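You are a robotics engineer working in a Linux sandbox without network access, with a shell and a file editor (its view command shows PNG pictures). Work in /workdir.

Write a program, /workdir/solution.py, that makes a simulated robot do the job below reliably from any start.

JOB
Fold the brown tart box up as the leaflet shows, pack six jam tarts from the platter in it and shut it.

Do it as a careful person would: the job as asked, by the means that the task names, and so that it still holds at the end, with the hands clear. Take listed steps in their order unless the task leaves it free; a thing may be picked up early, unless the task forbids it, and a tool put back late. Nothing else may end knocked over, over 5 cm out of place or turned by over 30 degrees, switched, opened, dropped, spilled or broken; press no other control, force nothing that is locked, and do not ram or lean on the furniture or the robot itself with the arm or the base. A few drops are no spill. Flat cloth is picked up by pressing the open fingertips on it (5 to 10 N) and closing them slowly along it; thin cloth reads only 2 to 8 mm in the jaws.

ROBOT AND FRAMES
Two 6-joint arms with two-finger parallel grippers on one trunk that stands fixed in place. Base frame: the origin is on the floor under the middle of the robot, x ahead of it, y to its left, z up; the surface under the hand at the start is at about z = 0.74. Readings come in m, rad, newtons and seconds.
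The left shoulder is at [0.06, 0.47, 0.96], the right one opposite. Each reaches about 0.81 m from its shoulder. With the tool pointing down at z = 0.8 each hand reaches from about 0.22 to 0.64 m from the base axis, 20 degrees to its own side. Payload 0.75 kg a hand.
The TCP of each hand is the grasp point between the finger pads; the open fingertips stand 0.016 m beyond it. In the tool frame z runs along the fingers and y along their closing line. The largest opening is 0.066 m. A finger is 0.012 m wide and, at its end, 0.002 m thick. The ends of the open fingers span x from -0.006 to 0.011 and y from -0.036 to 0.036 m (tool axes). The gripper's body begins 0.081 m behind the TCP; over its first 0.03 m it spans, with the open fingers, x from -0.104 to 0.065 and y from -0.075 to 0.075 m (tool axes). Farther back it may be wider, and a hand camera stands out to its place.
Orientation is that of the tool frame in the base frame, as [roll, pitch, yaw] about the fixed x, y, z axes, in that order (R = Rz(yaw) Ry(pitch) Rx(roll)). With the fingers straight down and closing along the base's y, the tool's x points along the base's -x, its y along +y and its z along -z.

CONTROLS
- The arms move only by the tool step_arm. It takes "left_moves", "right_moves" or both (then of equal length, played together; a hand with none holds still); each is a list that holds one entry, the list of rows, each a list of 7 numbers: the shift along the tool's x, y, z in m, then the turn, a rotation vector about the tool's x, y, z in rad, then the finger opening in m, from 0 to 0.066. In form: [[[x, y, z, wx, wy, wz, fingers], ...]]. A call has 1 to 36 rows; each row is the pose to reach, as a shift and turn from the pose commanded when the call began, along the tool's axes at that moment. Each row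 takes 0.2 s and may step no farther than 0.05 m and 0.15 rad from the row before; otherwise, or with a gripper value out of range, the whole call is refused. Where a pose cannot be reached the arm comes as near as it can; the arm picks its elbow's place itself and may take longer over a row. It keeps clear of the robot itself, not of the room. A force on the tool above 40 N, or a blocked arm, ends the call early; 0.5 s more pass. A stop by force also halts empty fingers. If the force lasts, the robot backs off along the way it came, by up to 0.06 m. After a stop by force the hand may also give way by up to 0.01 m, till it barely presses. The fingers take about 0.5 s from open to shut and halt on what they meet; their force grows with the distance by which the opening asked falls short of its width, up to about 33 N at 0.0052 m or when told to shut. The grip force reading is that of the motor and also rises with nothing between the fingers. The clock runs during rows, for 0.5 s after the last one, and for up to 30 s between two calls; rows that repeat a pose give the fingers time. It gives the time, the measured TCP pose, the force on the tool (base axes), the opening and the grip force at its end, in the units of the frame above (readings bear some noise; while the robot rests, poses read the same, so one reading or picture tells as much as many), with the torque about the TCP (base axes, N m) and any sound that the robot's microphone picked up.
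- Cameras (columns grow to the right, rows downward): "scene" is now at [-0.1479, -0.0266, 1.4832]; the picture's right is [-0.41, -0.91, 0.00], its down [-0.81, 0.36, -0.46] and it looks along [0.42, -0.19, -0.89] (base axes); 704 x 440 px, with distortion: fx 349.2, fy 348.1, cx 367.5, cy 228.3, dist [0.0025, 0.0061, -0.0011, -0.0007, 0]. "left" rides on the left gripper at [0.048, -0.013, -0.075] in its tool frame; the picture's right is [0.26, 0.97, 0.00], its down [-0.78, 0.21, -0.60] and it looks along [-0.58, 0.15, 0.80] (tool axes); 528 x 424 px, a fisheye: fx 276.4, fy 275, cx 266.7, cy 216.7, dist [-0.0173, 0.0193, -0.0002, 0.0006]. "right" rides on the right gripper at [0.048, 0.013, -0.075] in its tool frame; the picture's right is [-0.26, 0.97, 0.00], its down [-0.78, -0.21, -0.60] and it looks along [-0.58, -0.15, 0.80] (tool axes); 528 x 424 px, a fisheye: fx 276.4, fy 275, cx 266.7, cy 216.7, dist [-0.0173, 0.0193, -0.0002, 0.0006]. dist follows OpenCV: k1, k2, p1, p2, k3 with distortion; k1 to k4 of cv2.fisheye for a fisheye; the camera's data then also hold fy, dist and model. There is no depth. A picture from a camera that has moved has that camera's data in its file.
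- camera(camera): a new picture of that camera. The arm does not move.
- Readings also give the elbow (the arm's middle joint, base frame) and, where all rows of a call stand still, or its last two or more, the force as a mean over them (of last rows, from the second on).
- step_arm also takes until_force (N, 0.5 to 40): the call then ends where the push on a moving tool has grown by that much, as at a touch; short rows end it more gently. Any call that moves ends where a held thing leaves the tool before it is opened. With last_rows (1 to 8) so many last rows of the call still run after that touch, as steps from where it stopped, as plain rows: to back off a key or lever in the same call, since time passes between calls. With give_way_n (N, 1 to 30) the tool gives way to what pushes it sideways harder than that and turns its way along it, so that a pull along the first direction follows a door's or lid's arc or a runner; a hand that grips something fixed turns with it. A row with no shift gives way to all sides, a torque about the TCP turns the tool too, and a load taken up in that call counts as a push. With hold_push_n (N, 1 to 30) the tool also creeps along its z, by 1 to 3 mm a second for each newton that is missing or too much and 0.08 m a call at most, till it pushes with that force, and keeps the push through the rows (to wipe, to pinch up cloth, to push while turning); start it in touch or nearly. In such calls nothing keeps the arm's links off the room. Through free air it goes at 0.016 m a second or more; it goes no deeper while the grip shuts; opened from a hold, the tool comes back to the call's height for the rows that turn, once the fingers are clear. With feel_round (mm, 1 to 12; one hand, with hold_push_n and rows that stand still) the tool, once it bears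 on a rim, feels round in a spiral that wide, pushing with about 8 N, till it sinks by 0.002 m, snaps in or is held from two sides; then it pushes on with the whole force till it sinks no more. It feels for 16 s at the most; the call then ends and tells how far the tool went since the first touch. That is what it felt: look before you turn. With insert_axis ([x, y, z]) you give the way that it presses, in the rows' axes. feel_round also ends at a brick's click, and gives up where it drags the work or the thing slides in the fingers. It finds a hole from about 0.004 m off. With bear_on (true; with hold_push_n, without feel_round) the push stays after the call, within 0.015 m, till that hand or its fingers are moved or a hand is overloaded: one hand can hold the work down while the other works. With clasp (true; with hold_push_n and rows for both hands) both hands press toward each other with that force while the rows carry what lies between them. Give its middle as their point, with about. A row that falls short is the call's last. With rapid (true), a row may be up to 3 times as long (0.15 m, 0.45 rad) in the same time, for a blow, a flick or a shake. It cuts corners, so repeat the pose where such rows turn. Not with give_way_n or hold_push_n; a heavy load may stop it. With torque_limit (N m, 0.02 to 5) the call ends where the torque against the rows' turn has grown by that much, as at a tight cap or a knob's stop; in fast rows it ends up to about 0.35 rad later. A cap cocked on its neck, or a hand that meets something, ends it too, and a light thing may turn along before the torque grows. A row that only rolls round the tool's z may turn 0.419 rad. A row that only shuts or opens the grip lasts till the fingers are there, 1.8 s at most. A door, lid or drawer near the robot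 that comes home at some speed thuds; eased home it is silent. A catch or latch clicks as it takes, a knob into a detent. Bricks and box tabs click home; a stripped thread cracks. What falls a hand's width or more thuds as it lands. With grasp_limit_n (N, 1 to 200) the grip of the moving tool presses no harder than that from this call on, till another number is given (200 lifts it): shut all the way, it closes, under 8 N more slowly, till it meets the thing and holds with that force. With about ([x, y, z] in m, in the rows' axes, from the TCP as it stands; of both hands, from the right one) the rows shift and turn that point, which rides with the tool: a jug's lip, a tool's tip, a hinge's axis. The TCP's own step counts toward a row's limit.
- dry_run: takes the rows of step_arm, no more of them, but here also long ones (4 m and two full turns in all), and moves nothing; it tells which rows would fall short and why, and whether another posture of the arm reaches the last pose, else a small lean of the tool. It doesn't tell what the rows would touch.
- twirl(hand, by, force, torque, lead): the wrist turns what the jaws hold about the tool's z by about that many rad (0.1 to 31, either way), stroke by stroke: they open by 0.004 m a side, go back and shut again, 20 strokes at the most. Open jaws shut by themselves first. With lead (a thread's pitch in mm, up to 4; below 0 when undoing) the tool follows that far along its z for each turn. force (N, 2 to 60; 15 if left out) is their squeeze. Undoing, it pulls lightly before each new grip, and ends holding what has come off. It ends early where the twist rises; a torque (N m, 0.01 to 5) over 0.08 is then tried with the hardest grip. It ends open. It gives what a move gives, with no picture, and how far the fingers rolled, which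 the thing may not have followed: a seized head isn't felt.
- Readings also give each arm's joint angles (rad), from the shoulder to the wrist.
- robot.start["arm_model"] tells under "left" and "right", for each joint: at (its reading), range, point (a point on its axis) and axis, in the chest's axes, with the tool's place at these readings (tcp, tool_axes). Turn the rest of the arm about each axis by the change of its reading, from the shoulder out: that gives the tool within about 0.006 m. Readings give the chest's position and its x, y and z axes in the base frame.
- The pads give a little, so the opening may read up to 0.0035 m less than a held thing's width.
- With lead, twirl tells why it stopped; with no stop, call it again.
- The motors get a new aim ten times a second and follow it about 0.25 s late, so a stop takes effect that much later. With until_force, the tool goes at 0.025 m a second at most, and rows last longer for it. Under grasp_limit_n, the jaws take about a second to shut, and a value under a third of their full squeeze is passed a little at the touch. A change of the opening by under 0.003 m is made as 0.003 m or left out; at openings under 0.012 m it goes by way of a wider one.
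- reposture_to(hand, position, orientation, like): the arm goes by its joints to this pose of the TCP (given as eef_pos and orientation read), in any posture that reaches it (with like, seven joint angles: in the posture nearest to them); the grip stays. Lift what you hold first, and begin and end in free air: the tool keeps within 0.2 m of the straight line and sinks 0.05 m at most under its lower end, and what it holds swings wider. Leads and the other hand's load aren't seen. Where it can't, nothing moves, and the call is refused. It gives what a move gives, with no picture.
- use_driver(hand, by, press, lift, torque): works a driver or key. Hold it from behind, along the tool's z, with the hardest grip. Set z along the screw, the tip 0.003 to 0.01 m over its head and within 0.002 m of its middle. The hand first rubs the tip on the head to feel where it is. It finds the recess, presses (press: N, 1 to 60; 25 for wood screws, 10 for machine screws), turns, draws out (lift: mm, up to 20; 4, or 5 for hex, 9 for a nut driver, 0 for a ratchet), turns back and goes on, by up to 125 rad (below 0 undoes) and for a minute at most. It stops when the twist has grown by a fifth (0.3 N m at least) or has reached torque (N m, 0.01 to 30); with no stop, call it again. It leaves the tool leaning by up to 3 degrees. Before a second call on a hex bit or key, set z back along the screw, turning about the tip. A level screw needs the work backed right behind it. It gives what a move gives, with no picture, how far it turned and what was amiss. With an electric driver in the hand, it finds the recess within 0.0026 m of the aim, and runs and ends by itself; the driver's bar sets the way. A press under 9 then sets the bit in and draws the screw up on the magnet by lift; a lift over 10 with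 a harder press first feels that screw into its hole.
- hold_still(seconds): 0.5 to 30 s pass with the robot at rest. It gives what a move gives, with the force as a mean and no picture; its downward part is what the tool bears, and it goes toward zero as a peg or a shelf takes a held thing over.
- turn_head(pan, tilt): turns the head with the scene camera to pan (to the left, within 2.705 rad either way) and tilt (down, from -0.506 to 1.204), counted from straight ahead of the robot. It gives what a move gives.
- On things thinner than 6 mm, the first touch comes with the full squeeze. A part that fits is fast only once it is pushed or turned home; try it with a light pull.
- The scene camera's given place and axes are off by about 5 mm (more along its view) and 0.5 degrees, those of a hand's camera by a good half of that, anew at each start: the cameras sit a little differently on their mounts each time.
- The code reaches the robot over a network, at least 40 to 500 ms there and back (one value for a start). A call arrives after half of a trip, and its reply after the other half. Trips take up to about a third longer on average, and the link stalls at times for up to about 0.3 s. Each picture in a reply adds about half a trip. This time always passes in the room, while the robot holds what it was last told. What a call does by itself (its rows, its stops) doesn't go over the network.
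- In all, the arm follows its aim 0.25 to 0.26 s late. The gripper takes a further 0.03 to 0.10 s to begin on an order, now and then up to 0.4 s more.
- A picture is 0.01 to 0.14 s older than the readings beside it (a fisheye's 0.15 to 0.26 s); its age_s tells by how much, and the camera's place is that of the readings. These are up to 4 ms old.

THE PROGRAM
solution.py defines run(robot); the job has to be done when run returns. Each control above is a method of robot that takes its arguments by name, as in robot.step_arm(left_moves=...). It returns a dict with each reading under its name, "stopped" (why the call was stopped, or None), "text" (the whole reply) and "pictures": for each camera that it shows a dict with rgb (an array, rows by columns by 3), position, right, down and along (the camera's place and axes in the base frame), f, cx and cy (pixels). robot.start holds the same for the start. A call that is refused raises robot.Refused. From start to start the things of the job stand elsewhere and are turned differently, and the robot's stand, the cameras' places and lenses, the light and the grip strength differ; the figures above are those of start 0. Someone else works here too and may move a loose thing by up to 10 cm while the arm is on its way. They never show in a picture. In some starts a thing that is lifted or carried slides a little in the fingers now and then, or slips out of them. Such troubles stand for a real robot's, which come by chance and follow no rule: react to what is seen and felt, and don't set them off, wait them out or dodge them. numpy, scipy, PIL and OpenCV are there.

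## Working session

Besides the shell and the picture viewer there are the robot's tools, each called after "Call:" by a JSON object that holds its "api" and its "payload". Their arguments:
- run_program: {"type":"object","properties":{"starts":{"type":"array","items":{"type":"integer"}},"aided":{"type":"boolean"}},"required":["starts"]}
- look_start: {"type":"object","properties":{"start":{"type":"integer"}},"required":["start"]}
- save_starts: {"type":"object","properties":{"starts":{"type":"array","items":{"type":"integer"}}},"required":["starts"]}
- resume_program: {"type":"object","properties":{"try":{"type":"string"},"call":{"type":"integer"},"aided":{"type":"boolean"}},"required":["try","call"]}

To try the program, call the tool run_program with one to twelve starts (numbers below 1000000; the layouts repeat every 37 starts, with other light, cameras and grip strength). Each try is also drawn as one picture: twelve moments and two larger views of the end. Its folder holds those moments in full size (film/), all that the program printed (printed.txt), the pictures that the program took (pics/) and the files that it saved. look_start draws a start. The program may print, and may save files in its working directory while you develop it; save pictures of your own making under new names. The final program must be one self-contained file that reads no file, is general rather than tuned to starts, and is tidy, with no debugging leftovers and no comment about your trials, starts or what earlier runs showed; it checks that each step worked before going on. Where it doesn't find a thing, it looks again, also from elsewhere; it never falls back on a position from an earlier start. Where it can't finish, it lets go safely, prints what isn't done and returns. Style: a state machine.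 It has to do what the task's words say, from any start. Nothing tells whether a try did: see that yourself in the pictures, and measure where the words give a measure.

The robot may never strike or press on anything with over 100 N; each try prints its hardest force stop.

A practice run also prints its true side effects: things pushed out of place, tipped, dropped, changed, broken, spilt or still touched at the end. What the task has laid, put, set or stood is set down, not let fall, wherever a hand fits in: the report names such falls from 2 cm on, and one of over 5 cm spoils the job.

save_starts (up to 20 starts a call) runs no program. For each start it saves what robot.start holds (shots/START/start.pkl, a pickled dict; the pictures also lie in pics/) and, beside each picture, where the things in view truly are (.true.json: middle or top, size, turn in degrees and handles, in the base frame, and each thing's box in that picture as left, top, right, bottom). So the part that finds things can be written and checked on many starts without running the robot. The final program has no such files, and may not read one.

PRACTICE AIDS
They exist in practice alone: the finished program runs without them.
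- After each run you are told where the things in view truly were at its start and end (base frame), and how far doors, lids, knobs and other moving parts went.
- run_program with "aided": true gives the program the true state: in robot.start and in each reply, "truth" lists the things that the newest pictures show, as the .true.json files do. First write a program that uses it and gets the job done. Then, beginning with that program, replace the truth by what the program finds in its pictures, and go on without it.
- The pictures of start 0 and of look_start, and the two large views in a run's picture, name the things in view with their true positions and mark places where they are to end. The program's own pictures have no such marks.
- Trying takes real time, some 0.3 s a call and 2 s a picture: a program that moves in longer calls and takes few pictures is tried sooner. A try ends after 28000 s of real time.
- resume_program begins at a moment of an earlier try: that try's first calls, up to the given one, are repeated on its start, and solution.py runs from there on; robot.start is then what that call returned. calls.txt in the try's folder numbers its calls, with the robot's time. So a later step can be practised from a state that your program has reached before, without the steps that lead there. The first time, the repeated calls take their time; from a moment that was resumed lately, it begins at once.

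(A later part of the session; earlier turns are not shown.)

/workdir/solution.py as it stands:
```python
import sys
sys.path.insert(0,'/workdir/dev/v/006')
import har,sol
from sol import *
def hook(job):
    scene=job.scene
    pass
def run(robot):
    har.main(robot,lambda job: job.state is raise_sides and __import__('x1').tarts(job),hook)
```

```bash
cd /workdir; ls; wc -l src/*.py; cat build.py; cat mk.py; cat t/mall.sh; cat lg.sh
```

```text
build.py
dev
lg.sh
mk.py
pics
runs
shots
solution.py
src
start0
t
   122 src/a_geometry.py
   131 src/b_box.py
   110 src/c_pictures.py
    86 src/d_things.py
   326 src/e_estimate.py
   221 src/f_motion.py
   113 src/g_room.py
   237 src/h_holds.py
   146 src/i_scene.py
   174 src/j_placing.py
   279 src/k_tray.py
   185 src/l_front.py
   198 src/m_lid.py
   177 src/n_tarts.py
   275 src/o_machine.py
  2780 total
import glob,sys
parts=sorted(glob.glob('/workdir/src/?_*.py'))
open(sys.argv[1] if len(sys.argv)>1 else '/workdir/solution.py','w').write('\n\n'.join(open(p).read().rstrip('\n')+'\n' for p in parts))
"""python mk.py ['until expr'] ['hook code'] : writes a practice solution.py that runs the present sources under the harness"""
import glob,os,sys,shutil
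n=len(glob.glob('/workdir/dev/v/*'));d='/workdir/dev/v/%03d'%n;os.makedirs(d)
os.system('python /workdir/build.py %s/sol.py'%d);[shutil.copy(f,d) for f in ['/workdir/dev/har.py']+glob.glob('/workdir/dev/x[0-9]*.py')]
until=sys.argv[1] if len(sys.argv)>1 and sys.argv[1] else 'False';hook=sys.argv[2] if len(sys.argv)>2 else 'pass'
open('/workdir/solution.py','w').write('import sys\nsys.path.insert(0,%r)\nimport har,sol\nfrom sol import *\ndef hook(job):\n    scene=job.scene\n    %s\ndef run(robot):\n    har.main(robot,lambda job: %s,hook)\n'%(d,hook.replace('\n','\n    '),until));print(d)
cd /workdir/t
(python mock.py "range(0,37,2)" > /tmp/m0.txt 2>&1 &) ; sleep 3; timeout 570 python mock.py "range(1,37,2)" > /tmp/m1.txt 2>&1; while pgrep -f mock.py >/dev/null; do sleep 1; done
cat /tmp/m0.txt /tmp/m1.txt | sed 's/break_(420,-280,-3) break_(420,-190,-3)/BB/;s/fold_l(405,-155,0)/F/;s/clock.*tartmoves//;s/raise_(425,-210,-6)/T/' | cut -c1-230
#!/bin/bash
# lg.sh RUNGLOB [from-pattern] : compact log
for d in runs/$1; do echo "#### $d"; awk -v p="${2:-.}" '$0~p{f=1} f' $d/log.txt | sed -E 's/ +/ /g; s/\[ /[/g; s/\. / /g; s/\.\]/]/g; s/ miss//' | cut -c1-${W:-200} | grep -v "${X:-@@@}" | head -${N:-200}; done
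```

```bash
cd /workdir; cat src/a_*.py src/b_*.py src/f_*.py src/g_*.py
```

```text
import copy
import itertools

import cv2
import numpy as np
from scipy.linalg import block_diag
from scipy.spatial import cKDTree
from scipy.spatial.transform import Rotation

# ---------------------------------------------------------------- geometry

MM = 0.001
DEG = np.pi / 180
EX, EY, EZ = np.eye(3)
TABLE_Z = 0.74


def unit(v):
    v = np.asarray(v, float)
    return v / (np.linalg.norm(v, axis=-1, keepdims=True) + 1e-12)


def cross(a, b):
    a, b = np.asarray(a), np.asarray(b)
    return a[..., [1, 2, 0]] * b[..., [2, 0, 1]] - a[..., [2, 0, 1]] * b[..., [1, 2, 0]]


def rot(vector):
    return cv2.Rodrigues(np.asarray(vector, float))[0]


def rotvec(matrix):
    return Rotation.from_matrix(matrix).as_rotvec()


def rot_y(a):
    c, s = np.cos(a), np.sin(a)
    return np.array([[c, 0, s], [0, 1.0, 0], [-s, 0, c]])


def rot_z(a):
    c, s = np.cos(a), np.sin(a)
    return np.array([[c, -s, 0], [s, c, 0], [0, 0, 1.0]])


def wrap(angle, period=2 * np.pi):
    return (angle + period / 2) % period - period / 2


def tool_axes(along, closing):
    """Tool orientation with the fingers along one vector, closing along another."""
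    z = unit(along)
    y = unit(closing - z * (z @ closing))
    return np.column_stack([cross(y, z), y, z])


DOWN = tool_axes(-EZ, EY)

# ---------------------------------------------------------------- arm kinematics

HANDS = ("left", "right")
SIDE = {"left": 1.0, "right": -1.0}
OTHER = {"left": "right", "right": "left"}
JOINT_MIN = np.array([-3.05, -1.81, 0.30, -3.05, -1.83, -3.05])
JOINT_MAX = np.array([3.05, 1.22, 3.10, 3.05, 2.19, 3.05])
UPPER_ARM = np.array([0.0595, 0.0, 0.3])
FOREARM = 0.3
WRIST_TO_TCP = 0.1998


def shoulder(hand):
    return np.array([0.06, 0.47 * SIDE[hand], 0.96])


def chain(hand, q):
    """TCP position and axes, then a point on each joint's axis and that axis."""
    k, top = -SIDE[hand], shoulder(hand)
    r0 = rot_z(k * q[0])
    r2 = r0 @ rot_y(q[1] + q[2])
    elbow = top + r0 @ rot_y(q[1]) @ UPPER_ARM
    wrist = elbow + r2[:, 2] * FOREARM
    r3 = r2 @ rot_z(k * q[3])
    r5 = r3 @ rot_y(q[4]) @ rot_z(k * q[5])
    points = np.array([top, top, elbow, wrist, wrist, wrist])
    axes = np.array([k * EZ, r0[:, 1], r0[:, 1], k * r2[:, 2], r3[:, 1], k * r5[:, 2]])
    return wrist + r5[:, 2] * WRIST_TO_TCP, r5, points, axes


def forward(hand, q):
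    return chain(hand, q)[:2]


def inverse(hand, position, axes, like=None):
    """Joint angles for a pose, with the wrist bent downward; they run on from `like` without a jump."""
    k = -SIDE[hand]
    w = position - axes[:, 2] * WRIST_TO_TCP - shoulder(hand)
    a, crank = np.linalg.norm(UPPER_ARM), np.arctan2(UPPER_ARM[0], UPPER_ARM[2])
    bend = np.arccos(np.clip((w @ w - a * a - FOREARM ** 2) / (2 * a * FOREARM), -1, 1))
    yaw = np.arctan2(w[1], w[0])
    q1 = (np.arctan2(np.hypot(w[0], w[1]), w[2]) - crank
          - np.arctan2(FOREARM * np.sin(bend), a + FOREARM * np.cos(bend)))
    q2 = bend + crank
    m = (rot_z(yaw) @ rot_y(q1 + q2)).T @ axes
    q = np.array([k * yaw, q1, q2, k * np.arctan2(m[1, 2], m[0, 2]), np.arccos(np.clip(m[2, 2], -1, 1)),
                  k * np.arctan2(m[2, 1], -m[2, 0])])
    return q if like is None else like + wrap(q - like)


def joint_margin(q):
    return min((q - JOINT_MIN).min(), (JOINT_MAX - q).min())


def gravity_torque(hand, q):
    """Rough torque of the links' weight about each joint."""
    _, axes, points, joint_axes = chain(hand, q)
    masses = ((0.8, (points[1] + points[2]) / 2, 2), (0.9, 0.4 * points[2] + 0.6 * points[3], 3),
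              (0.9, points[3] + 0.09 * axes[:, 2], 6))
    torque = np.zeros(6)
    for mass, centre, joints in masses:
        torque[:joints] += (cross(centre - points, -9.8 * mass * EZ) * joint_axes).sum(1)[:joints]
    return torque

# ---------------------------------------------------------------- the box
# Box frame: origin in the middle of the floor panel, halfway through the card;
# y points to the front wall, z up.  "Far" is the +x side, "near" the -x side.

HALF_CARD = 1.5 * MM
SIDE_X, EAR_Y, FRONT_Y, TOP_Y, INNER_Y = 96.5, 98.2, 101.7, 144.7, 151.5
BACK_Y, LID_Y, FLAP_Y, WING_X = -101.6, -145.0, -338.5, 91.8
SIDES = {1: "far", -1: "near"}


class Hull:
    """The convex hull of an outline."""

    def __init__(self, outline):
        corners = cv2.convexHull(outline.astype(np.float32))[:, 0].astype(float)
        self.inward = unit(np.roll(corners, -1, 0) - corners)[:, ::-1] * [-1, 1]
        self.offset = (corners * self.inward).sum(1)

    def depth(self, points):
        """How far 2-D points lie within it."""
        return (points @ self.inward.T - self.offset).min(-1)


class Panel:
    """A stiff piece of the blank.  The outline is in mm, as it lies flat."""

    def __init__(self, parent, pivot, axis, outline, creases):
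        self.parent = parent
        self.pivot = np.array([*pivot, 0.0]) * MM
        self.axis = np.array([*axis, 0.0])
        self.outline = np.array(outline, float) * MM
        self.creases = creases          # sides of the outline that are not cut edges
        self.hull = Hull(self.outline)


def make_panels():
    def both(half):
        return half + [(-x, y) for x, y in reversed(half)]

    panels = {
        "floor": Panel(None, (0, 0), (1, 0), both([(SIDE_X, FRONT_Y), (SIDE_X, BACK_Y)]), (0, 1, 2, 3)),
        "front": Panel("floor", (0, FRONT_Y), (1, 0), both([(98.5, TOP_Y), (98.5, FRONT_Y)]), (1, 3)),
        "top": Panel("front", (0, TOP_Y), (1, 0), both([(94, INNER_Y), (94, TOP_Y)]), (1, 3)),
        "inner": Panel("top", (0, INNER_Y), (1, 0), both(
            [(37, 192.8), (39, 195.8), (67, 195.8), (69, 192.8), (91.3, 192.8), (94, INNER_Y)]), (5,)),
        "back": Panel("floor", (0, BACK_Y), (-1, 0), both([(SIDE_X, BACK_Y), (SIDE_X, LID_Y)]), (1, 3)),
        "lid": Panel("back", (0, LID_Y), (-1, 0), both([(WING_X, LID_Y), (WING_X, FLAP_Y)]), (0, 1, 2, 3)),
        "flap": Panel("lid", (0, FLAP_Y), (-1, 0), both([(87.6, FLAP_Y), (75.6, -373.8)]), (3,)),
    }
    for s, name in SIDES.items():
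        def half(parent, pivot, axis, outline, creases):
            return Panel(parent, (s * pivot[0], pivot[1]), axis, [(s * x, y) for x, y in outline], creases)

        side = name + " side"
        panels[side] = half("floor", (SIDE_X, 0), (0, -s), [
            (SIDE_X, EAR_Y), (140, EAR_Y), (140, -EAR_Y), (SIDE_X, -EAR_Y)], (0, 2, 3))
        panels[name + " front ear"] = half(side, (119, EAR_Y), (1, 0), [
            (100, EAR_Y), (100, 154.3), (128, 154.3), (138.1, 134.3), (138.1, EAR_Y)], (4,))
        panels[name + " back ear"] = half(side, (119, -EAR_Y), (-1, 0), [
            (100, -EAR_Y), (100, -149.6), (128, -149.6), (138.1, -129.4), (138.1, -EAR_Y)], (4,))
        panels[name + " wing"] = half("lid", (WING_X, -240), (0, -s), [
            (WING_X, -151), (102.4, -154.5), (111.9, -162.9), (127.3, -189), (127.3, -318.7),
            (WING_X, -333)], (5,))
    return panels


PANELS = make_panels()
NAMES = list(PANELS)
FOLDS = NAMES[1:]
SLOTS = [np.array([(s * 35, 92.8), (s * 71.5, 92.8), (s * 71.5, 97.2), (s * 35, 97.2)]) * MM for s in (1, -1)]


def table_frame(place):
    """The origin and axes of a thing that lies on the table at (x, y, yaw)."""
    return np.array([place[0], place[1], TABLE_Z]), rot_z(place[2])


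def panel_poses(frame, angles):
    """For each panel the (R, t) that takes its flat coordinates to the base frame; angles are in degrees."""
    poses = {"floor": (frame[1], frame[0] + HALF_CARD * EZ)}
    for name in FOLDS:
        panel = PANELS[name]
        r, t = poses[panel.parent]
        turn = rot(panel.axis * angles.get(name, 0.0) * DEG)
        poses[name] = (r @ turn, t + r @ (panel.pivot - turn @ panel.pivot))
    return poses


def carried_by(fold):
    """The panels that turn with a fold."""
    names = [fold]
    for name in FOLDS:
        names += [name] * (PANELS[name].parent in names)
    return names


def sample_edges():
    """Points along all edges: panel, edge number, fold (0 on a cut edge), flat position and outward normal."""
    rings = [(name, p.outline, p.creases, 1) for name, p in PANELS.items()]
    rings += [("floor", slot, (), -1) for slot in SLOTS]
    rows, edge = [], 0
    for name, outline, creases, sense in rings:
        following = np.roll(outline, -1, 0)
        sense *= np.sign((outline[:, 0] * following[:, 1] - outline[:, 1] * following[:, 0]).sum())
        folds = [fold for fold in FOLDS if name in (fold, PANELS[fold].parent)]
        for i, (a, b) in enumerate(zip(outline, following)):
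            length, middle = np.linalg.norm(b - a), np.r_[(a + b) / 2, 0]
            if length < 4.2 * MM:
                continue
            fold = min(folds, key=lambda f: abs(cross(PANELS[f].axis, middle - PANELS[f].pivot)[2]))
            normal = sense * unit(b - a)[::-1] * [1, -1]
            count = max(1, int(length / ((9 if i in creases else 5) * MM)))
            rows += [(NAMES.index(name), edge, NAMES.index(fold) * (i in creases),
                      *(a + (b - a) * (k + 0.5) / count), 0, *normal, 0) for k in range(count)]
            edge += 1
    rows = np.array(rows)
    return (*rows[:, :3].T.astype(int), rows[:, 3:6], rows[:, 6:9])


EDGE_PANEL, EDGE_NUMBER, EDGE_FOLD, EDGE_POINT, EDGE_NORMAL = sample_edges()


def first_hit(poses, eye, directions):
    """For rays from the eye, the distance to the nearest panel's face."""
    best = np.full(len(directions), np.inf)
    for name, (r, t) in poses.items():
        start, d = (eye - t) @ r, directions @ r
        reach = (np.sign(start[2]) * HALF_CARD - start[2]) / (d[:, 2] + 1e-12)
        hit = (reach > 0) & (reach < best) & (PANELS[name].hull.depth(start[:2] + d[:, :2] * reach[:, None]) > 0)
        best[hit] = reach[hit]
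    return best
# ---------------------------------------------------------------- moving the arms

OPEN = 0.066
TIP = 0.016                                 # the fingertips beyond the TCP
SAG = np.array([0, 0.145, 0.13, 0.65, 0.5, 0]) * DEG            # per N m of weight
GIVE = np.array([0.6, 0.145, 0.13, 0.65, 0.5, 2.5]) * DEG       # per N m of load
PLAY = np.array([0.3, 0.22, 0.28, 0.13, 0.12, 0.28]) * DEG      # half the dead band of friction
PLAY_BY_LOAD = np.array([0, 0.065, 0.05, 0, 0, 0]) * DEG
MOST_ROWS = 36


class Trouble(Exception):
    """A step didn't work."""


class Slip(Trouble):
    """Fingertips slid off what they pressed on."""


def follow(hand, q, poses):
    """The joints for poses in a row, from a posture on; None where one is out of reach."""
    result = []
    for position, axes in poses:
        q = inverse(hand, position, axes, q)
        if joint_margin(q) < 0:
            return None
        result.append(q)
    return result


def line(start, end, step=0.03, turn=0.1):
    """Poses along a straight line between two poses, without the first."""
    (p0, r0), (p1, r1) = start, end
    spin = rotvec(r0.T @ r1)
    count = max(1, int(np.ceil(max(np.linalg.norm(p1 - p0) / step, np.linalg.norm(spin) / turn) - 1e-6)))
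    return [(p0 + (p1 - p0) * k / count, r0 @ rot(spin * k / count)) for k in range(1, count + 1)]


def swing(hand, start, end):
    """Joints along a straight line between two postures, without the first."""
    poses = [forward(hand, start + (end - start) * t) for t in np.linspace(0, 1, 13)]
    pace = max(max(np.linalg.norm(b[0] - a[0]) / 0.042, np.linalg.norm(rotvec(a[1].T @ b[1])) / 0.13)
               for a, b in zip(poses, poses[1:]))
    count = max(1, int(np.ceil(max(12 * pace, abs(end - start).max() / 0.2))))
    return [start + (end - start) * k / count for k in range(1, count + 1)]


class Arm:
    """What is known of one arm: readings, the pose it aims at, and the command that gets it there."""

    def __init__(self, hand, estimate, reply):
        self.hand, self.estimate = hand, estimate
        self.read(reply)
        self.grip = OPEN
        self.slack = np.zeros(6)        # where the joints stand in their dead bands
        self.bias = np.zeros(6)         # what the model of sag and friction misses here
        self.aim = self.joints.copy()
        self.command = self.joints - SAG * gravity_torque(hand, self.joints)

    def read(self, reply):
        hand = self.hand
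        self.tool_reading = (np.array(reply[hand + "_eef_pos"]),
                             Rotation.from_euler("xyz", reply[hand + "_orientation"]).as_matrix())
        rough = np.delete(reply[hand + "_joint angles"], 2)
        fine = inverse(hand, *self.tool_reading, rough)
        self.joints = fine if abs(fine - rough).max() < 0.005 else rough
        self.force = np.array(reply.get(hand + "_mean force", reply[hand + "_ft_force"]))
        self.torque = np.array(reply[hand + "_torque"])
        self.width = reply[hand + "_grip_width"]
        self.squeeze = reply[hand + "_gripper_force"]

    @property
    def true_joints(self):
        return self.estimate.true_joints(self.hand, self.joints)

    @property
    def pose(self):
        """Where the TCP truly is."""
        return forward(self.hand, self.true_joints)

    @property
    def aimed_joints(self):
        return self.estimate.true_joints(self.hand, self.aim)

    @property
    def aimed_pose(self):
        return forward(self.hand, self.aimed_joints)

    def restart(self):
        """After a stop the robot takes the place it has got to as its command."""
        self.aim, self.slack = self.joints.copy(), np.zeros(6)
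        self.command = self.joints - SAG * gravity_torque(self.hand, self.joints) + self.bias

    def commands(self, path):
        """Commands, with sag and friction made up for, for a list of (true joints, opening, push)."""
        result, last = [], self.command
        for q, grip, push in path:
            aim = self.estimate.reading_for(self.hand, q)
            load = gravity_torque(self.hand, aim)
            band = PLAY + PLAY_BY_LOAD * abs(load)
            if np.isscalar(push) and push:
                self.slack *= 0.7
            else:
                self.slack = np.clip(self.slack + 8 * (aim - self.aim), -band, band)
            self.bias *= np.exp(-abs(aim - self.aim).max() / 0.8)
            self.aim, self.grip = aim, self.grip if grip is None else float(np.clip(grip, 0, OPEN))
            tcp, tool, points, joint_axes = chain(self.hand, q)
            effort = cross(joint_axes, tcp + TIP * tool[:, 2] - points) @ (-push * EZ if np.isscalar(push) else push)
            command = aim - SAG * load + GIVE * effort + self.slack + self.bias
            (p0, r0), (p1, r1) = forward(self.hand, last), forward(self.hand, command)
            count = int(max(np.linalg.norm(p1 - p0) / 0.046, np.linalg.norm(rotvec(r0.T @ r1)) / 0.14)) + 1
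            result += [(last + (command - last) * k / count, self.grip) for k in range(1, count + 1)]
            last = command
        return result

    def correct(self):
        """Learns from how far the joints are off their aims; only for an arm that touches nothing."""
        error = self.aim - self.joints
        band = PLAY + PLAY_BY_LOAD * abs(gravity_torque(self.hand, self.aim))
        off = abs(error) > np.array([0.05, 0.05, 0.07, 0.15, 0.12, 0.25]) * DEG
        onward = self.slack * np.sign(error) > 0.8 * band
        self.bias = np.clip(self.bias + off * error * np.where(onward, 1.0, 0.5), -1.5 * DEG, 1.5 * DEG)
        self.slack = np.where(off, np.sign(error) * band, self.slack)

    def rows(self, commands):
        position, axes = forward(self.hand, self.command)
        result = []
        for q, grip in commands:
            p, r = forward(self.hand, q)
            result.append([*map(float, axes.T @ (p - position)), *map(float, rotvec(axes.T @ r)), grip])
        self.command = commands[-1][0]
        return [result]


class Rig:
    """The robot: both arms, the cameras and the estimate that they feed."""

    def __init__(self, robot):
        self.robot = robot
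        self.estimate = Estimate()
        self.arms = {hand: Arm(hand, self.estimate, robot.start) for hand in HANDS}
        self.heard = ""
        self.stops = 0
        table, card = bench_palette(Picture("scene", robot.start["pictures"]["scene"]))
        tables = {camera: bench_palette(Picture(camera, data))[0] for camera, data in robot.start["pictures"].items()}
        self.palettes = {camera: (own, own + card - table) for camera, own in tables.items()}

    def take(self, reply):
        for arm in self.arms.values():
            arm.read(reply)
        self.heard += reply["text"]
        return reply

    def play(self, paths, rest=0, **options):
        """Plays paths of one or both hands together.  Returns why the robot stopped, if it did."""
        paths = {hand: self.arms[hand].commands(path + path[-1:] * rest) for hand, path in paths.items()}
        length = max(len(path) for path in paths.values())
        paths = {hand: path + path[-1:] * (length - len(path)) for hand, path in paths.items()}
        first = 0
        while first < length:
            count = self.rows_that_fit(paths, first, length)
            moves = {hand + "_moves": self.arms[hand].rows(path[first:first + count])
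                     for hand, path in paths.items()}
            reply = self.take(self.robot.step_arm(**moves, **options))
            if reply["stopped"] or "out of reach" in reply["text"]:
                self.stops += 1
                for hand in HANDS if reply["stopped"] else paths:
                    self.arms[hand].restart()
                return reply["stopped"] or "out of reach"
            first += count
        return None

    @staticmethod
    def rows_that_fit(paths, first, length):
        count = min(MOST_ROWS, length - first)
        for hand, path in paths.items():
            start = forward(hand, path[first][0])[1]
            for k in range(count):
                if np.linalg.norm(rotvec(start.T @ forward(hand, path[first + k][0])[1])) > 2.5:
                    count = k
                    break
        return count

    def settle(self, hand, within=0.8 * MM, tries=4):
        """Brings a free hand to its aim."""
        arm = self.arms[hand]
        for _ in range(tries):
            if np.linalg.norm(arm.pose[0] - arm.aimed_pose[0]) < within:
                return
            arm.correct()
            if self.play({hand: [(arm.aimed_joints, None, 0)]}, rest=1):
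                return

    def reposture(self, hand, q):
        """Goes to a posture by the joints, which also makes the command known exactly."""
        arm = self.arms[hand]
        arm.bias[:] = 0
        command = arm.commands([(q, None, 0)])[-1][0]
        position, axes = forward(hand, command)
        self.take(self.robot.reposture_to(
            hand=hand, position=position.tolist(), like=np.insert(command, 2, 0).tolist(),
            orientation=Rotation.from_matrix(axes).as_euler("xyz").tolist()))
        arm.command = command

    def picture(self, camera):
        data = self.robot.camera(camera=camera)["pictures"][camera]
        if camera == "scene":
            picture = Picture(camera, data)
        else:
            arm = self.arms[camera]
            picture = Picture(camera, data, arm.joints, arm.tool_reading)
        picture.sort_colours(self.palettes[camera])
        self.estimate.place_camera(picture)
        return picture

    def turn_head(self, toward):
        """Turns the scene camera to a spot on the table."""
        pan = float(np.arctan2(toward[1], toward[0] + 0.15))
        tilt = float(np.arctan2(0.74, np.hypot(toward[1], toward[0] + 0.15)))
        self.take(self.robot.turn_head(pan=pan, tilt=min(tilt, 1.2)))

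# ---------------------------------------------------------------- keeping clear

def lattice(low, high, spacing=25):
    """Points (m) over the faces of a block that is given in mm."""
    ticks = [np.linspace(a, b, int(abs(b - a) / spacing) + 2) for a, b in zip(low, high)]
    points = np.array(list(itertools.product(*ticks)))
    return points[((points == low) | (points == high)).any(1)] * MM


HAND_BODY = np.vstack([lattice((-21, -76, -99), (28, 76, -76)), lattice((-40, -28, -135), (10, 28, -99), 40),
                       lattice((-115, -22, -135), (-62, 22, -95)), lattice((42, -23, -92), (63, 23, -71), 50),
                       lattice((-25, -30, -215), (25, 30, -160), 60)])
FINGER = np.array([(x0 + (x1 - x0) * t, y0 + (y1 - y0) * t, 16.2 - 68.2 * t) for t in (0, 0.15, 0.3, 0.5, 0.75, 1)
                   for x0, x1 in ((-1, -29), (9.3, 26)) for y0, y1 in ((0, 4), (3, 26))]) * MM
TIP_CENTRE = np.array([4.15, 0, 16.2]) * MM
LINK_RADIUS = 0.035


def hand_points(position, axes, width):
    finger = FINGER + [0, width / 2, 0]
    return position + np.vstack([finger, finger * [1, -1, 1], HAND_BODY]) @ axes.T


def arm_points(hand, q, width):
    """Points over the hand and along the links, and how thick the arm is at each."""
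    position, axes, joints, _ = chain(hand, q)
    links = np.vstack([np.linspace(joints[1], joints[2], 5)[2:], np.linspace(joints[2], joints[3], 8)])
    points = np.vstack([hand_points(position, axes, width), links])
    return points, LINK_RADIUS * (np.arange(len(points)) >= len(points) - len(links))


class Block:
    """An obstacle."""

    def __init__(self, centre, axes, half):
        self.centre, self.axes, self.half = np.asarray(centre, float), axes, np.asarray(half, float)

    def distance(self, points):
        beyond = abs((points - self.centre) @ self.axes) - self.half
        return np.linalg.norm(np.maximum(beyond, 0), axis=-1) + np.minimum(beyond.max(-1), 0)


class Tart:
    """A tart that stands at a spot, as an obstacle."""

    def __init__(self, spot):
        self.spot = spot

    def distance(self, points):
        offset = points - self.spot - TART_HEIGHT / 2 * EZ
        beyond = np.stack([np.hypot(offset[..., 0], offset[..., 1]) - TART_RADIUS,
                           abs(offset[..., 2]) - TART_HEIGHT / 2], -1)
        return np.linalg.norm(np.maximum(beyond, 0), axis=-1) + np.minimum(beyond.max(-1), 0)


TABLE = Block((0, 0, TABLE_Z - 0.5), np.eye(3), (2, 2, 0.5))
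SHOULDER_PLATE = Block((-0.115, 0, 0.832), np.eye(3), (0.3, 0.65, 0.013))


def box_blocks(poses):
    blocks = []
    for name, (r, t) in poses.items():
        low, high = PANELS[name].outline.min(0), PANELS[name].outline.max(0)
        blocks.append(Block(t + r @ [*(low + high) / 2, 0], r, [*(high - low) / 2, HALF_CARD]))
    return blocks


def box_points(poses):
    """Points along the edges of the box's panels."""
    return np.vstack([EDGE_POINT[EDGE_PANEL == i][::3] @ poses[name][0].T + poses[name][1]
                      for i, name in enumerate(NAMES)])


def clearance(hand, postures, width, blocks, other=None):
    """For each posture, how near the arm comes to the blocks, to the other arm and, fingers apart, to the table."""
    arms = [arm_points(hand, q, w) for q, w in zip(postures, np.broadcast_to(width, len(postures)))]
    points, thick = np.array([a[0] for a in arms]), arms[0][1]
    gaps = np.min([block.distance(points) for block in blocks], axis=0)
    body = slice(2 * len(FINGER), None)
    gaps[:, body] = np.minimum(gaps[:, body], points[:, body, 2] - TABLE_Z)
    if other is not None:
        apart, nearest = cKDTree(other[0]).query(points)
        gaps = np.minimum(gaps, apart - other[1][nearest] - 0.012)
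    return (gaps - thick).min(1)


def find_route(hand, start, goal, width, blocks, other):
    """A free way between two postures: direct, or drawn back or raised at the ends, or by way of a rest pose."""
    def lead_outs(q):
        position, axes = forward(hand, q)
        ways = [[]]
        for shift in (-0.05 * axes[:, 2], 0.07 * EZ, 0.07 * EZ - 0.05 * axes[:, 2], 0.16 * EZ,
                      0.14 * EZ - 0.08 * unit((position - shoulder(hand)) * [1, 1, 0])):
            way = follow(hand, q, line((position, axes), (position + shift, axes), 0.04))
            if way is not None and abs(np.diff([q] + way, axis=0)).max() < 0.5:
                ways.append(way)
        return ways

    ends = clearance(hand, [start, goal], width, blocks, other)
    high = [inverse(hand, np.array([x, SIDE[hand] * y, 1.06]), DOWN) for x, y in ((0.33, 0.4), (0.3, 0.2))]
    routes = []
    for out, back, via in itertools.product(lead_outs(start), lead_outs(goal), [None] + high):
        a, b = ([start] + out)[-1], ([goal] + back)[-1]
        stops = [a, b] if via is None else [a, np.r_[via[:3], (a[3] + b[3]) / 2, via[4], (a[5] + b[5]) / 2], b]
        length = len(out) + len(back) + 9 * abs(np.diff(stops, axis=0)).max(1).sum()
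        routes.append((length, out, stops, ([goal] + back)[-2::-1] if back else []))
    for _, out, stops, back in sorted(routes, key=lambda route: route[0]):
        route = out + [q for a, b in zip(stops, stops[1:]) for q in swing(hand, a, b)] + back
        steps = np.arange(len(route))
        needed = np.minimum(0.03, np.minimum(ends[0] + 0.004 * steps, ends[1] + 0.004 * steps[::-1]) - 0.002)
        if (clearance(hand, route, width, blocks, other) > needed).all():
            return route
    raise Trouble(f"the {hand} hand finds no free way")
```

```bash
cd /workdir; cat src/h_*.py src/i_*.py
```

```text
# ---------------------------------------------------------------- holds
# A hold is a place of the hand in the box's frame: in mm and degrees, with z counted from the table.

PIN = 32            # the push that pins the card to the table; friction in the joints takes about 12 N of it
FIRM = 200          # the hardest grip
REACH = 0.597       # from the shoulder to the wrist
BASE = table_frame((0, 0, 0))


def sind(angle):
    return np.sin(angle * DEG)


def cosd(angle):
    return np.cos(angle * DEG)


def heading(angle):
    return np.array([cosd(angle), sind(angle)])


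def steps(start, end, size):
    """Even steps from one value to another, without the first."""
    return np.linspace(start, end, max(1, int(np.ceil(abs(end - start) / size - 1e-9))) + 1)[1:]


def blend(start, end, count):
    """Even steps from one row of values to another, both included."""
    return np.linspace(np.array(start, float), np.array(end, float), count + 1)


class Hold:
    def __init__(self, point, along, closing, width, finger=0, grip=None, push=0):
        """`point` is the end of the pad ahead (1) or behind (-1) along `closing`, or the middle (0).

        `grip` is the opening asked for, if not `width`; `push` is a force, or just its downward part."""
        self.axes = tool_axes(np.asarray(along, float), np.asarray(closing, float))
        self.middle = np.asarray(point, float) - finger * width / 2 * self.axes[:, 1]
        self.width = width
        self.grip = width if grip is None else grip
        self.push = push

    def pose(self, frame, turned):
        axes = frame[1] @ self.axes * [turned, turned, 1]
        return frame[0] + frame[1] @ self.middle * MM - axes @ TIP_CENTRE, axes

    def but(self, **changes):
        hold = copy.copy(self)
        vars(hold).update(changes)
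        return hold

    def moved(self, shift):
        return self.but(middle=self.middle + shift)

    def drawn_back(self, distance):
        return self.moved(-distance * self.axes[:, 2]).but(push=0)

    def opened(self, width):
        return self.but(width=width, grip=width, push=0)

    def swung(self, pivot, axis, angle):
        turn = rot(axis * angle * DEG)
        return self.but(axes=turn @ self.axes, middle=pivot + turn @ (self.middle - pivot))


class Seam:
    """The upright plane across a crease that lies on the table: u runs outward from the crease."""

    def __init__(self, x, y, out, length=0.0):
        self.origin, self.out, self.length = np.array([x, y, 0.0]), np.asarray(out, float), length

    def point(self, u, z):
        return self.origin + u * self.out + z * EZ

    def toward(self, angle):
        return cosd(angle) * self.out + sind(angle) * EZ

    def hold(self, u, z, lean, width, **options):
        """The inner fingertip at (u, z), with the hand leaning inward."""
        return Hold(self.point(u, z), self.toward(lean - 90), self.toward(lean), width, -1, **options)

    def on_flap(self, angle, radius, crease=None, **options):
        """The fingers shut on the faces of the flap, with their ends at a radius from the crease."""
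        crease = self.point(0, 1.5) if crease is None else crease
        return Hold(crease + radius * self.toward(angle), -self.toward(angle), self.toward(angle - 90), 3,
                    grip=0, **options)


def on_panel(name, angles, point, along, **options):
    """The fingers shut on the faces of a panel; the point and their direction are given as it lies flat."""
    r, t = panel_poses((np.zeros(3), np.eye(3)), angles)[name]
    return Hold(r @ point + t / MM, r @ along, r @ EZ, 3, grip=0, **options)


def side_hold(s, angle, y, lean, radius, **options):
    """The fingers shut on a side wall from above, the wrist leaning toward the front."""
    return on_panel(SIDES[s] + " side", {SIDES[s] + " side": angle}, (s * (SIDE_X + radius), y, 0),
                    (-s * cosd(lean), -sind(lean), 0), **options)


def leaning(out, side):
    """Axes for fingers that close along y, with the wrist leaning out over the front and toward the near side."""
    turn = rot(-out * DEG * EX)
    return -(cosd(side) * turn @ EZ - sind(side) * EX), turn @ EY


class Reach:
    """The holds that outline a piece of work for one hand, and the ways round that the hand may take."""

    def __init__(self, hand, holds, ways=(1, -1)):
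        self.hand, self.holds, self.ways = hand, holds, ways

    def posture(self, frame, blocks, other=None, near=None, spare=0.0, gap=0.004):
        """The way round and the posture in which the hand gets through best: (score, turned, joints) or None."""
        hand, best = self.hand, None
        for turned in self.ways:
            corners = [hold.pose(frame, turned) for hold in self.holds]
            if max(np.linalg.norm(p - WRIST_TO_TCP * r[:, 2] - shoulder(hand)) for p, r in corners) > REACH - spare:
                continue
            poses, widths = corners[:1], [self.holds[0].width * MM]
            for a, b, hold in zip(corners, corners[1:], self.holds[1:]):
                poses += line(a, b, 0.06, 0.18)
                widths += [hold.width * MM] * (len(poses) - len(widths))
            path = follow(hand, inverse(hand, *poses[0]), poses)
            if path is None or np.array(path)[:, 4].min() < 0.18 + 4 * spare:
                continue
            slack, room = min(map(joint_margin, path)), clearance(hand, path, widths, blocks, other).min()
            if slack > 0.04 + 4 * spare and room > gap + spare:
                score = min(slack, 0.3) + 10 * min(room, 0.035) - 0.1 * abs(np.array(path)[:, 3]).max()
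                score -= 0 if near is None else 0.04 * abs(path[0] - near).max()
                if best is None or score > best[0]:
                    best = (score, turned, path[0])
        return best


class Choice:
    """Ways to do one piece of work, the best first; each is a row of arguments for `reach_for`."""

    def __init__(self, reach_for, ways):
        self.ways, self.reaches = ways, [reach_for(*way) for way in ways]

    def posture(self, *arguments, **options):
        return next(filter(None, (reach.posture(*arguments, **options) for reach in self.reaches)), None)

    def pick(self, scene):
        """The way to take where the box stands now, and its reach."""
        options = list(zip(self.ways, self.reaches))
        return next((option for spare in (0.004, 0) for option in options
                     if option[1].posture(scene.frame, scene.obstacles, spare=spare)), options[0])


class Work:
    """One hand at one piece of work."""

    def __init__(self, scene, reach, frame=None, blocks=None):
        self.scene, self.rig, self.hand = scene, scene.rig, reach.hand
        self.arm = self.rig.arms[self.hand]
        self.frame = scene.frame if frame is None else frame
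        blocks = scene.obstacles if blocks is None else blocks
        other = scene.other_arm(self.hand)
        best = (reach.posture(self.frame, blocks, other, self.arm.aimed_joints)
                or reach.posture(self.frame, blocks, other, self.arm.aimed_joints, gap=-0.004))
        if best is None:
            raise Trouble(f"the {self.hand} hand can't work there")
        _, self.turned, self.posture = best
        self.last = reach.holds[0]

    @property
    def width(self):
        return self.arm.width / MM

    def fingertip(self, finger=0):
        """Where the end of a pad truly is."""
        position, axes = self.arm.pose
        tip = position + axes @ (TIP_CENTRE + finger * self.turned * self.arm.width / 2 * EY)
        return (tip - self.frame[0]) @ self.frame[1] / MM

    def approach(self, hold, look=True):
        """Travels to a hold in free air, and looks at the box from there."""
        goal = inverse(self.hand, *hold.pose(self.frame, self.turned), self.posture)
        self.scene.travel(self.hand, goal, hold.grip * MM)
        self.last = hold
        if look:
            self.look()

    def look(self, spread=2 * MM):
        self.scene.look(self.hand, spread)
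        frame = self.scene.frame
        if np.linalg.norm(frame[0] - self.frame[0]) + 0.2 * np.linalg.norm(frame[1][0] - self.frame[1][0]) > 0.04:
            raise Trouble("the box isn't where it was")
        self.frame = frame

    def path(self, holds, step):
        poses, extras, last = [], [], self.arm.aimed_pose
        for hold in holds:
            poses += line(last, hold.pose(self.frame, self.turned), step, 0.12)
            push = hold.push if np.isscalar(hold.push) else self.frame[1] @ hold.push
            extras += [(hold.grip * MM, push)] * (len(poses) - len(extras))
            last = poses[-1]
        joints = follow(self.hand, self.arm.aimed_joints, poses)
        if joints is None:
            raise Trouble(f"the {self.hand} hand can't reach its work")
        return [(q, *extra) for q, extra in zip(joints, extras)]

    def do(self, holds, squeeze=FIRM, rest=1, step=0.025):
        """Goes through the holds.  Returns False if it stopped because a held thing left the fingers."""
        stopped = self.rig.play({self.hand: self.path(holds, step)}, rest, grasp_limit_n=squeeze)
        self.last = holds[-1]
        if stopped and "left the tool" not in stopped:
            raise Trouble(f"the {self.hand} hand was stopped ({stopped})")
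        return not stopped

    def carry(self, holds, squeeze=FIRM, rest=1, step=0.025):
        """Goes through holds in which the fingers have to keep what they hold."""
        if not self.do(holds, squeeze, rest, step):
            raise Trouble(f"the {self.hand} hand lost its hold")

    def arrive(self, hold):
        """Goes to a hold that touches nothing, exactly."""
        self.do([hold])
        self.rig.settle(self.hand)

    def take_card(self, hold):
        """Shuts the fingers on a panel that stands between them."""
        self.do([hold.but(push=0)] * 4)
        if not 0.8 < self.width < 6:
            raise Trouble(f"the {self.hand} hand missed the card")

    def let_go(self, width=24, distance=70):
        hold = self.last.opened(width)
        ease = [self.last.but(push=self.last.push / 2), self.last.but(push=0)] if np.any(self.last.push) else []
        self.do(ease + [hold] * 3 + [hold.drawn_back(distance)], rest=2)

    def lift_off(self, distance=80):
        """Takes the push off fingertips that press on something, and draws them back."""
        self.do([self.last.but(push=self.last.push / 2), self.last.moved(4 * EZ).but(push=0),
                 self.last.moved(4 * EZ).drawn_back(distance)], rest=2)
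# ---------------------------------------------------------------- what stands on the table

PARK = {hand: inverse(hand, np.array([0.30, 0.47 * SIDE[hand], 1.07]), DOWN) for hand in HANDS}
GAZES = ((0.42, -0.14), (0.42, -0.4), (0.42, 0.12))         # spots on the bench that the head turns to


class Scene:
    """The box, the things around it, and the ways between them."""

    def __init__(self, robot):
        self.rig = Rig(robot)
        self.estimate = self.rig.estimate
        self.platter = self.leaflet = None
        self.tarts = []
        self.platter_pushed = False
        self.bench_from = (0.245, -0.72)        # the box is safe on the bench this near and this far to the right
        self.clamp = None       # the left hand's work while it holds the front wall together
        self.stage = None       # the stage of the work that the box has been placed for
        self.steady = None      # the left hand's work while it holds the box down, and the count of stops before it

    @property
    def frame(self):
        return table_frame(self.estimate.place)

    @property
    def angles(self):
        return self.estimate.angles

    @property
    def things(self):
        """What stands on the bench beside the box."""
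        return ([thing for thing in (self.platter, self.leaflet) if thing]
                + [Tart(spot) for spot in self.tarts if not self.holds(spot)])

    @property
    def obstacles(self):
        return [SHOULDER_PLATE] + self.things + [Tart(spot) for spot in self.tarts if self.holds(spot)]

    def holds(self, spot):
        """Whether a spot lies within the box."""
        return abs(self.in_box_frame(spot)[:2]).max() < 90

    def in_box_frame(self, point):
        origin, axes = self.frame
        return (point - origin) @ axes / MM

    def other_arm(self, hand):
        arm = self.rig.arms[OTHER[hand]]
        return arm_points(arm.hand, arm.true_joints, arm.width)

    def travel(self, hand, goal, grip=None):
        arm = self.rig.arms[hand]
        blocks = self.obstacles + [TABLE] + box_blocks(self.estimate.poses())
        route = find_route(hand, arm.aimed_joints, goal, max(arm.width, grip or 0), blocks, self.other_arm(hand))
        stopped = self.rig.play({hand: [(q, grip, 0) for q in route]}, rest=2, grasp_limit_n=FIRM)
        if stopped:
            raise Trouble(f"the {hand} hand was stopped on its way ({stopped})")

    def park(self, *hands):
        if "left" in hands:
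            self.let_box_go()
        for hand in hands:
            if abs(self.rig.arms[hand].aimed_joints - PARK[hand]).max() > 0.2:
                self.travel(hand, PARK[hand], OPEN)

    def let_box_go(self):
        if self.steady:
            (work, _), self.steady = self.steady, None
            work.lift_off(90)

    def withdraw(self):
        """Lets go of everything and draws both hands back, whatever they were doing."""
        self.steady = None
        for hand in HANDS[::-1]:
            arm = self.rig.arms[hand]
            position, axes = arm.pose
            if position[2] > TABLE_Z + 0.14 and arm.squeeze < 2:
                continue
            arm.aim = arm.joints.copy()
            grip = min(OPEN, arm.width + 0.018)
            path = [(arm.aimed_joints, grip, 0)] * 3
            for shift in (0.02 * EZ - 0.07 * axes[:, 2], -0.07 * axes[:, 2], 0.06 * EZ, 0.02 * EZ):
                way = follow(hand, arm.aimed_joints, line((position, axes), (position + shift, axes), 0.015))
                if way:
                    path += [(q, grip, 0) for q in way]
                    break
            for _ in range(2):
                if not self.rig.play({hand: path}, rest=2, grasp_limit_n=FIRM):
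                    break
        for hand, arm in self.rig.arms.items():
            if arm.pose[0][2] > TABLE_Z + 0.06:
                self.rig.reposture(hand, arm.aimed_joints)

    def see_things(self, picture):
        """Places the platter, its tarts and the leaflet, as far as a picture shows them plainly."""
        score, centre, yaw = find_platter(picture)
        if score > 0.55:
            self.platter = Block((*centre, TABLE_Z), rot_z(yaw), (*PLATTER_HALF, PLATTER_HEIGHT))
            spots = find_tarts(picture, centre - 0.17, centre + 0.17, TABLE_Z + PLATTER_HEIGHT)
            self.tarts = [spot for spot in spots if self.platter.distance(spot) < 0.005][:6]
        score, foot, yaw = find_leaflet(picture)
        if score > 0.25:
            axes, (width, height) = leaflet_axes(yaw), LEAFLET_SIZE
            self.leaflet = Block((*foot, TABLE_Z) + axes @ (0.045, 0, height / 2), axes,
                                 (0.05, width / 2 + 0.005, height / 2 + 0.005))

    def look(self, hand=None, spread=2 * MM):
        """Brings the box's place and folds up to date; it may have been pushed by about `spread`."""
        self.estimate.loosen_box(spread)
        pictures = [self.rig.picture(camera) for camera in ("scene", hand) if camera]
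        fit = self.match(pictures)
        for gaze in GAZES:
            if fit:
                break
            self.withdraw()
            self.park(*HANDS)
            self.rig.turn_head(gaze)
            fit = self.match([self.rig.picture("scene")])
            self.rig.turn_head(GAZES[0])
            if fit and hand:
                raise Trouble("the box was out of sight")
        if not fit:
            raise Trouble("the box can't be found")
        self.estimate.last_seen = self.angles
        return fit

    def match(self, pictures):
        """Fits the box where it is expected, or else where the scene picture shows it; None if neither does."""
        estimate = self.estimate
        near = Fit(estimate, pictures)
        if len(pictures) > 1 and near.agreement()[1] < 0.5:
            near.undo()
            near = Fit(estimate, pictures[:1])
        if near.agreement()[0] > 0.75:
            return near
        found_near = estimate.x, estimate.cov
        near.undo()
        estimate.put_box(search_box(estimate, pictures[0]), 5 * MM)
        far = Fit(estimate, pictures)
        if far.agreement()[0] > max(0.6, np.nan_to_num(near.agreement()[0]) + 0.1):
            return far
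        if near.agreement()[0] > 0.5:
            estimate.x, estimate.cov = found_near
            return near
        near.undo()
        return None
```

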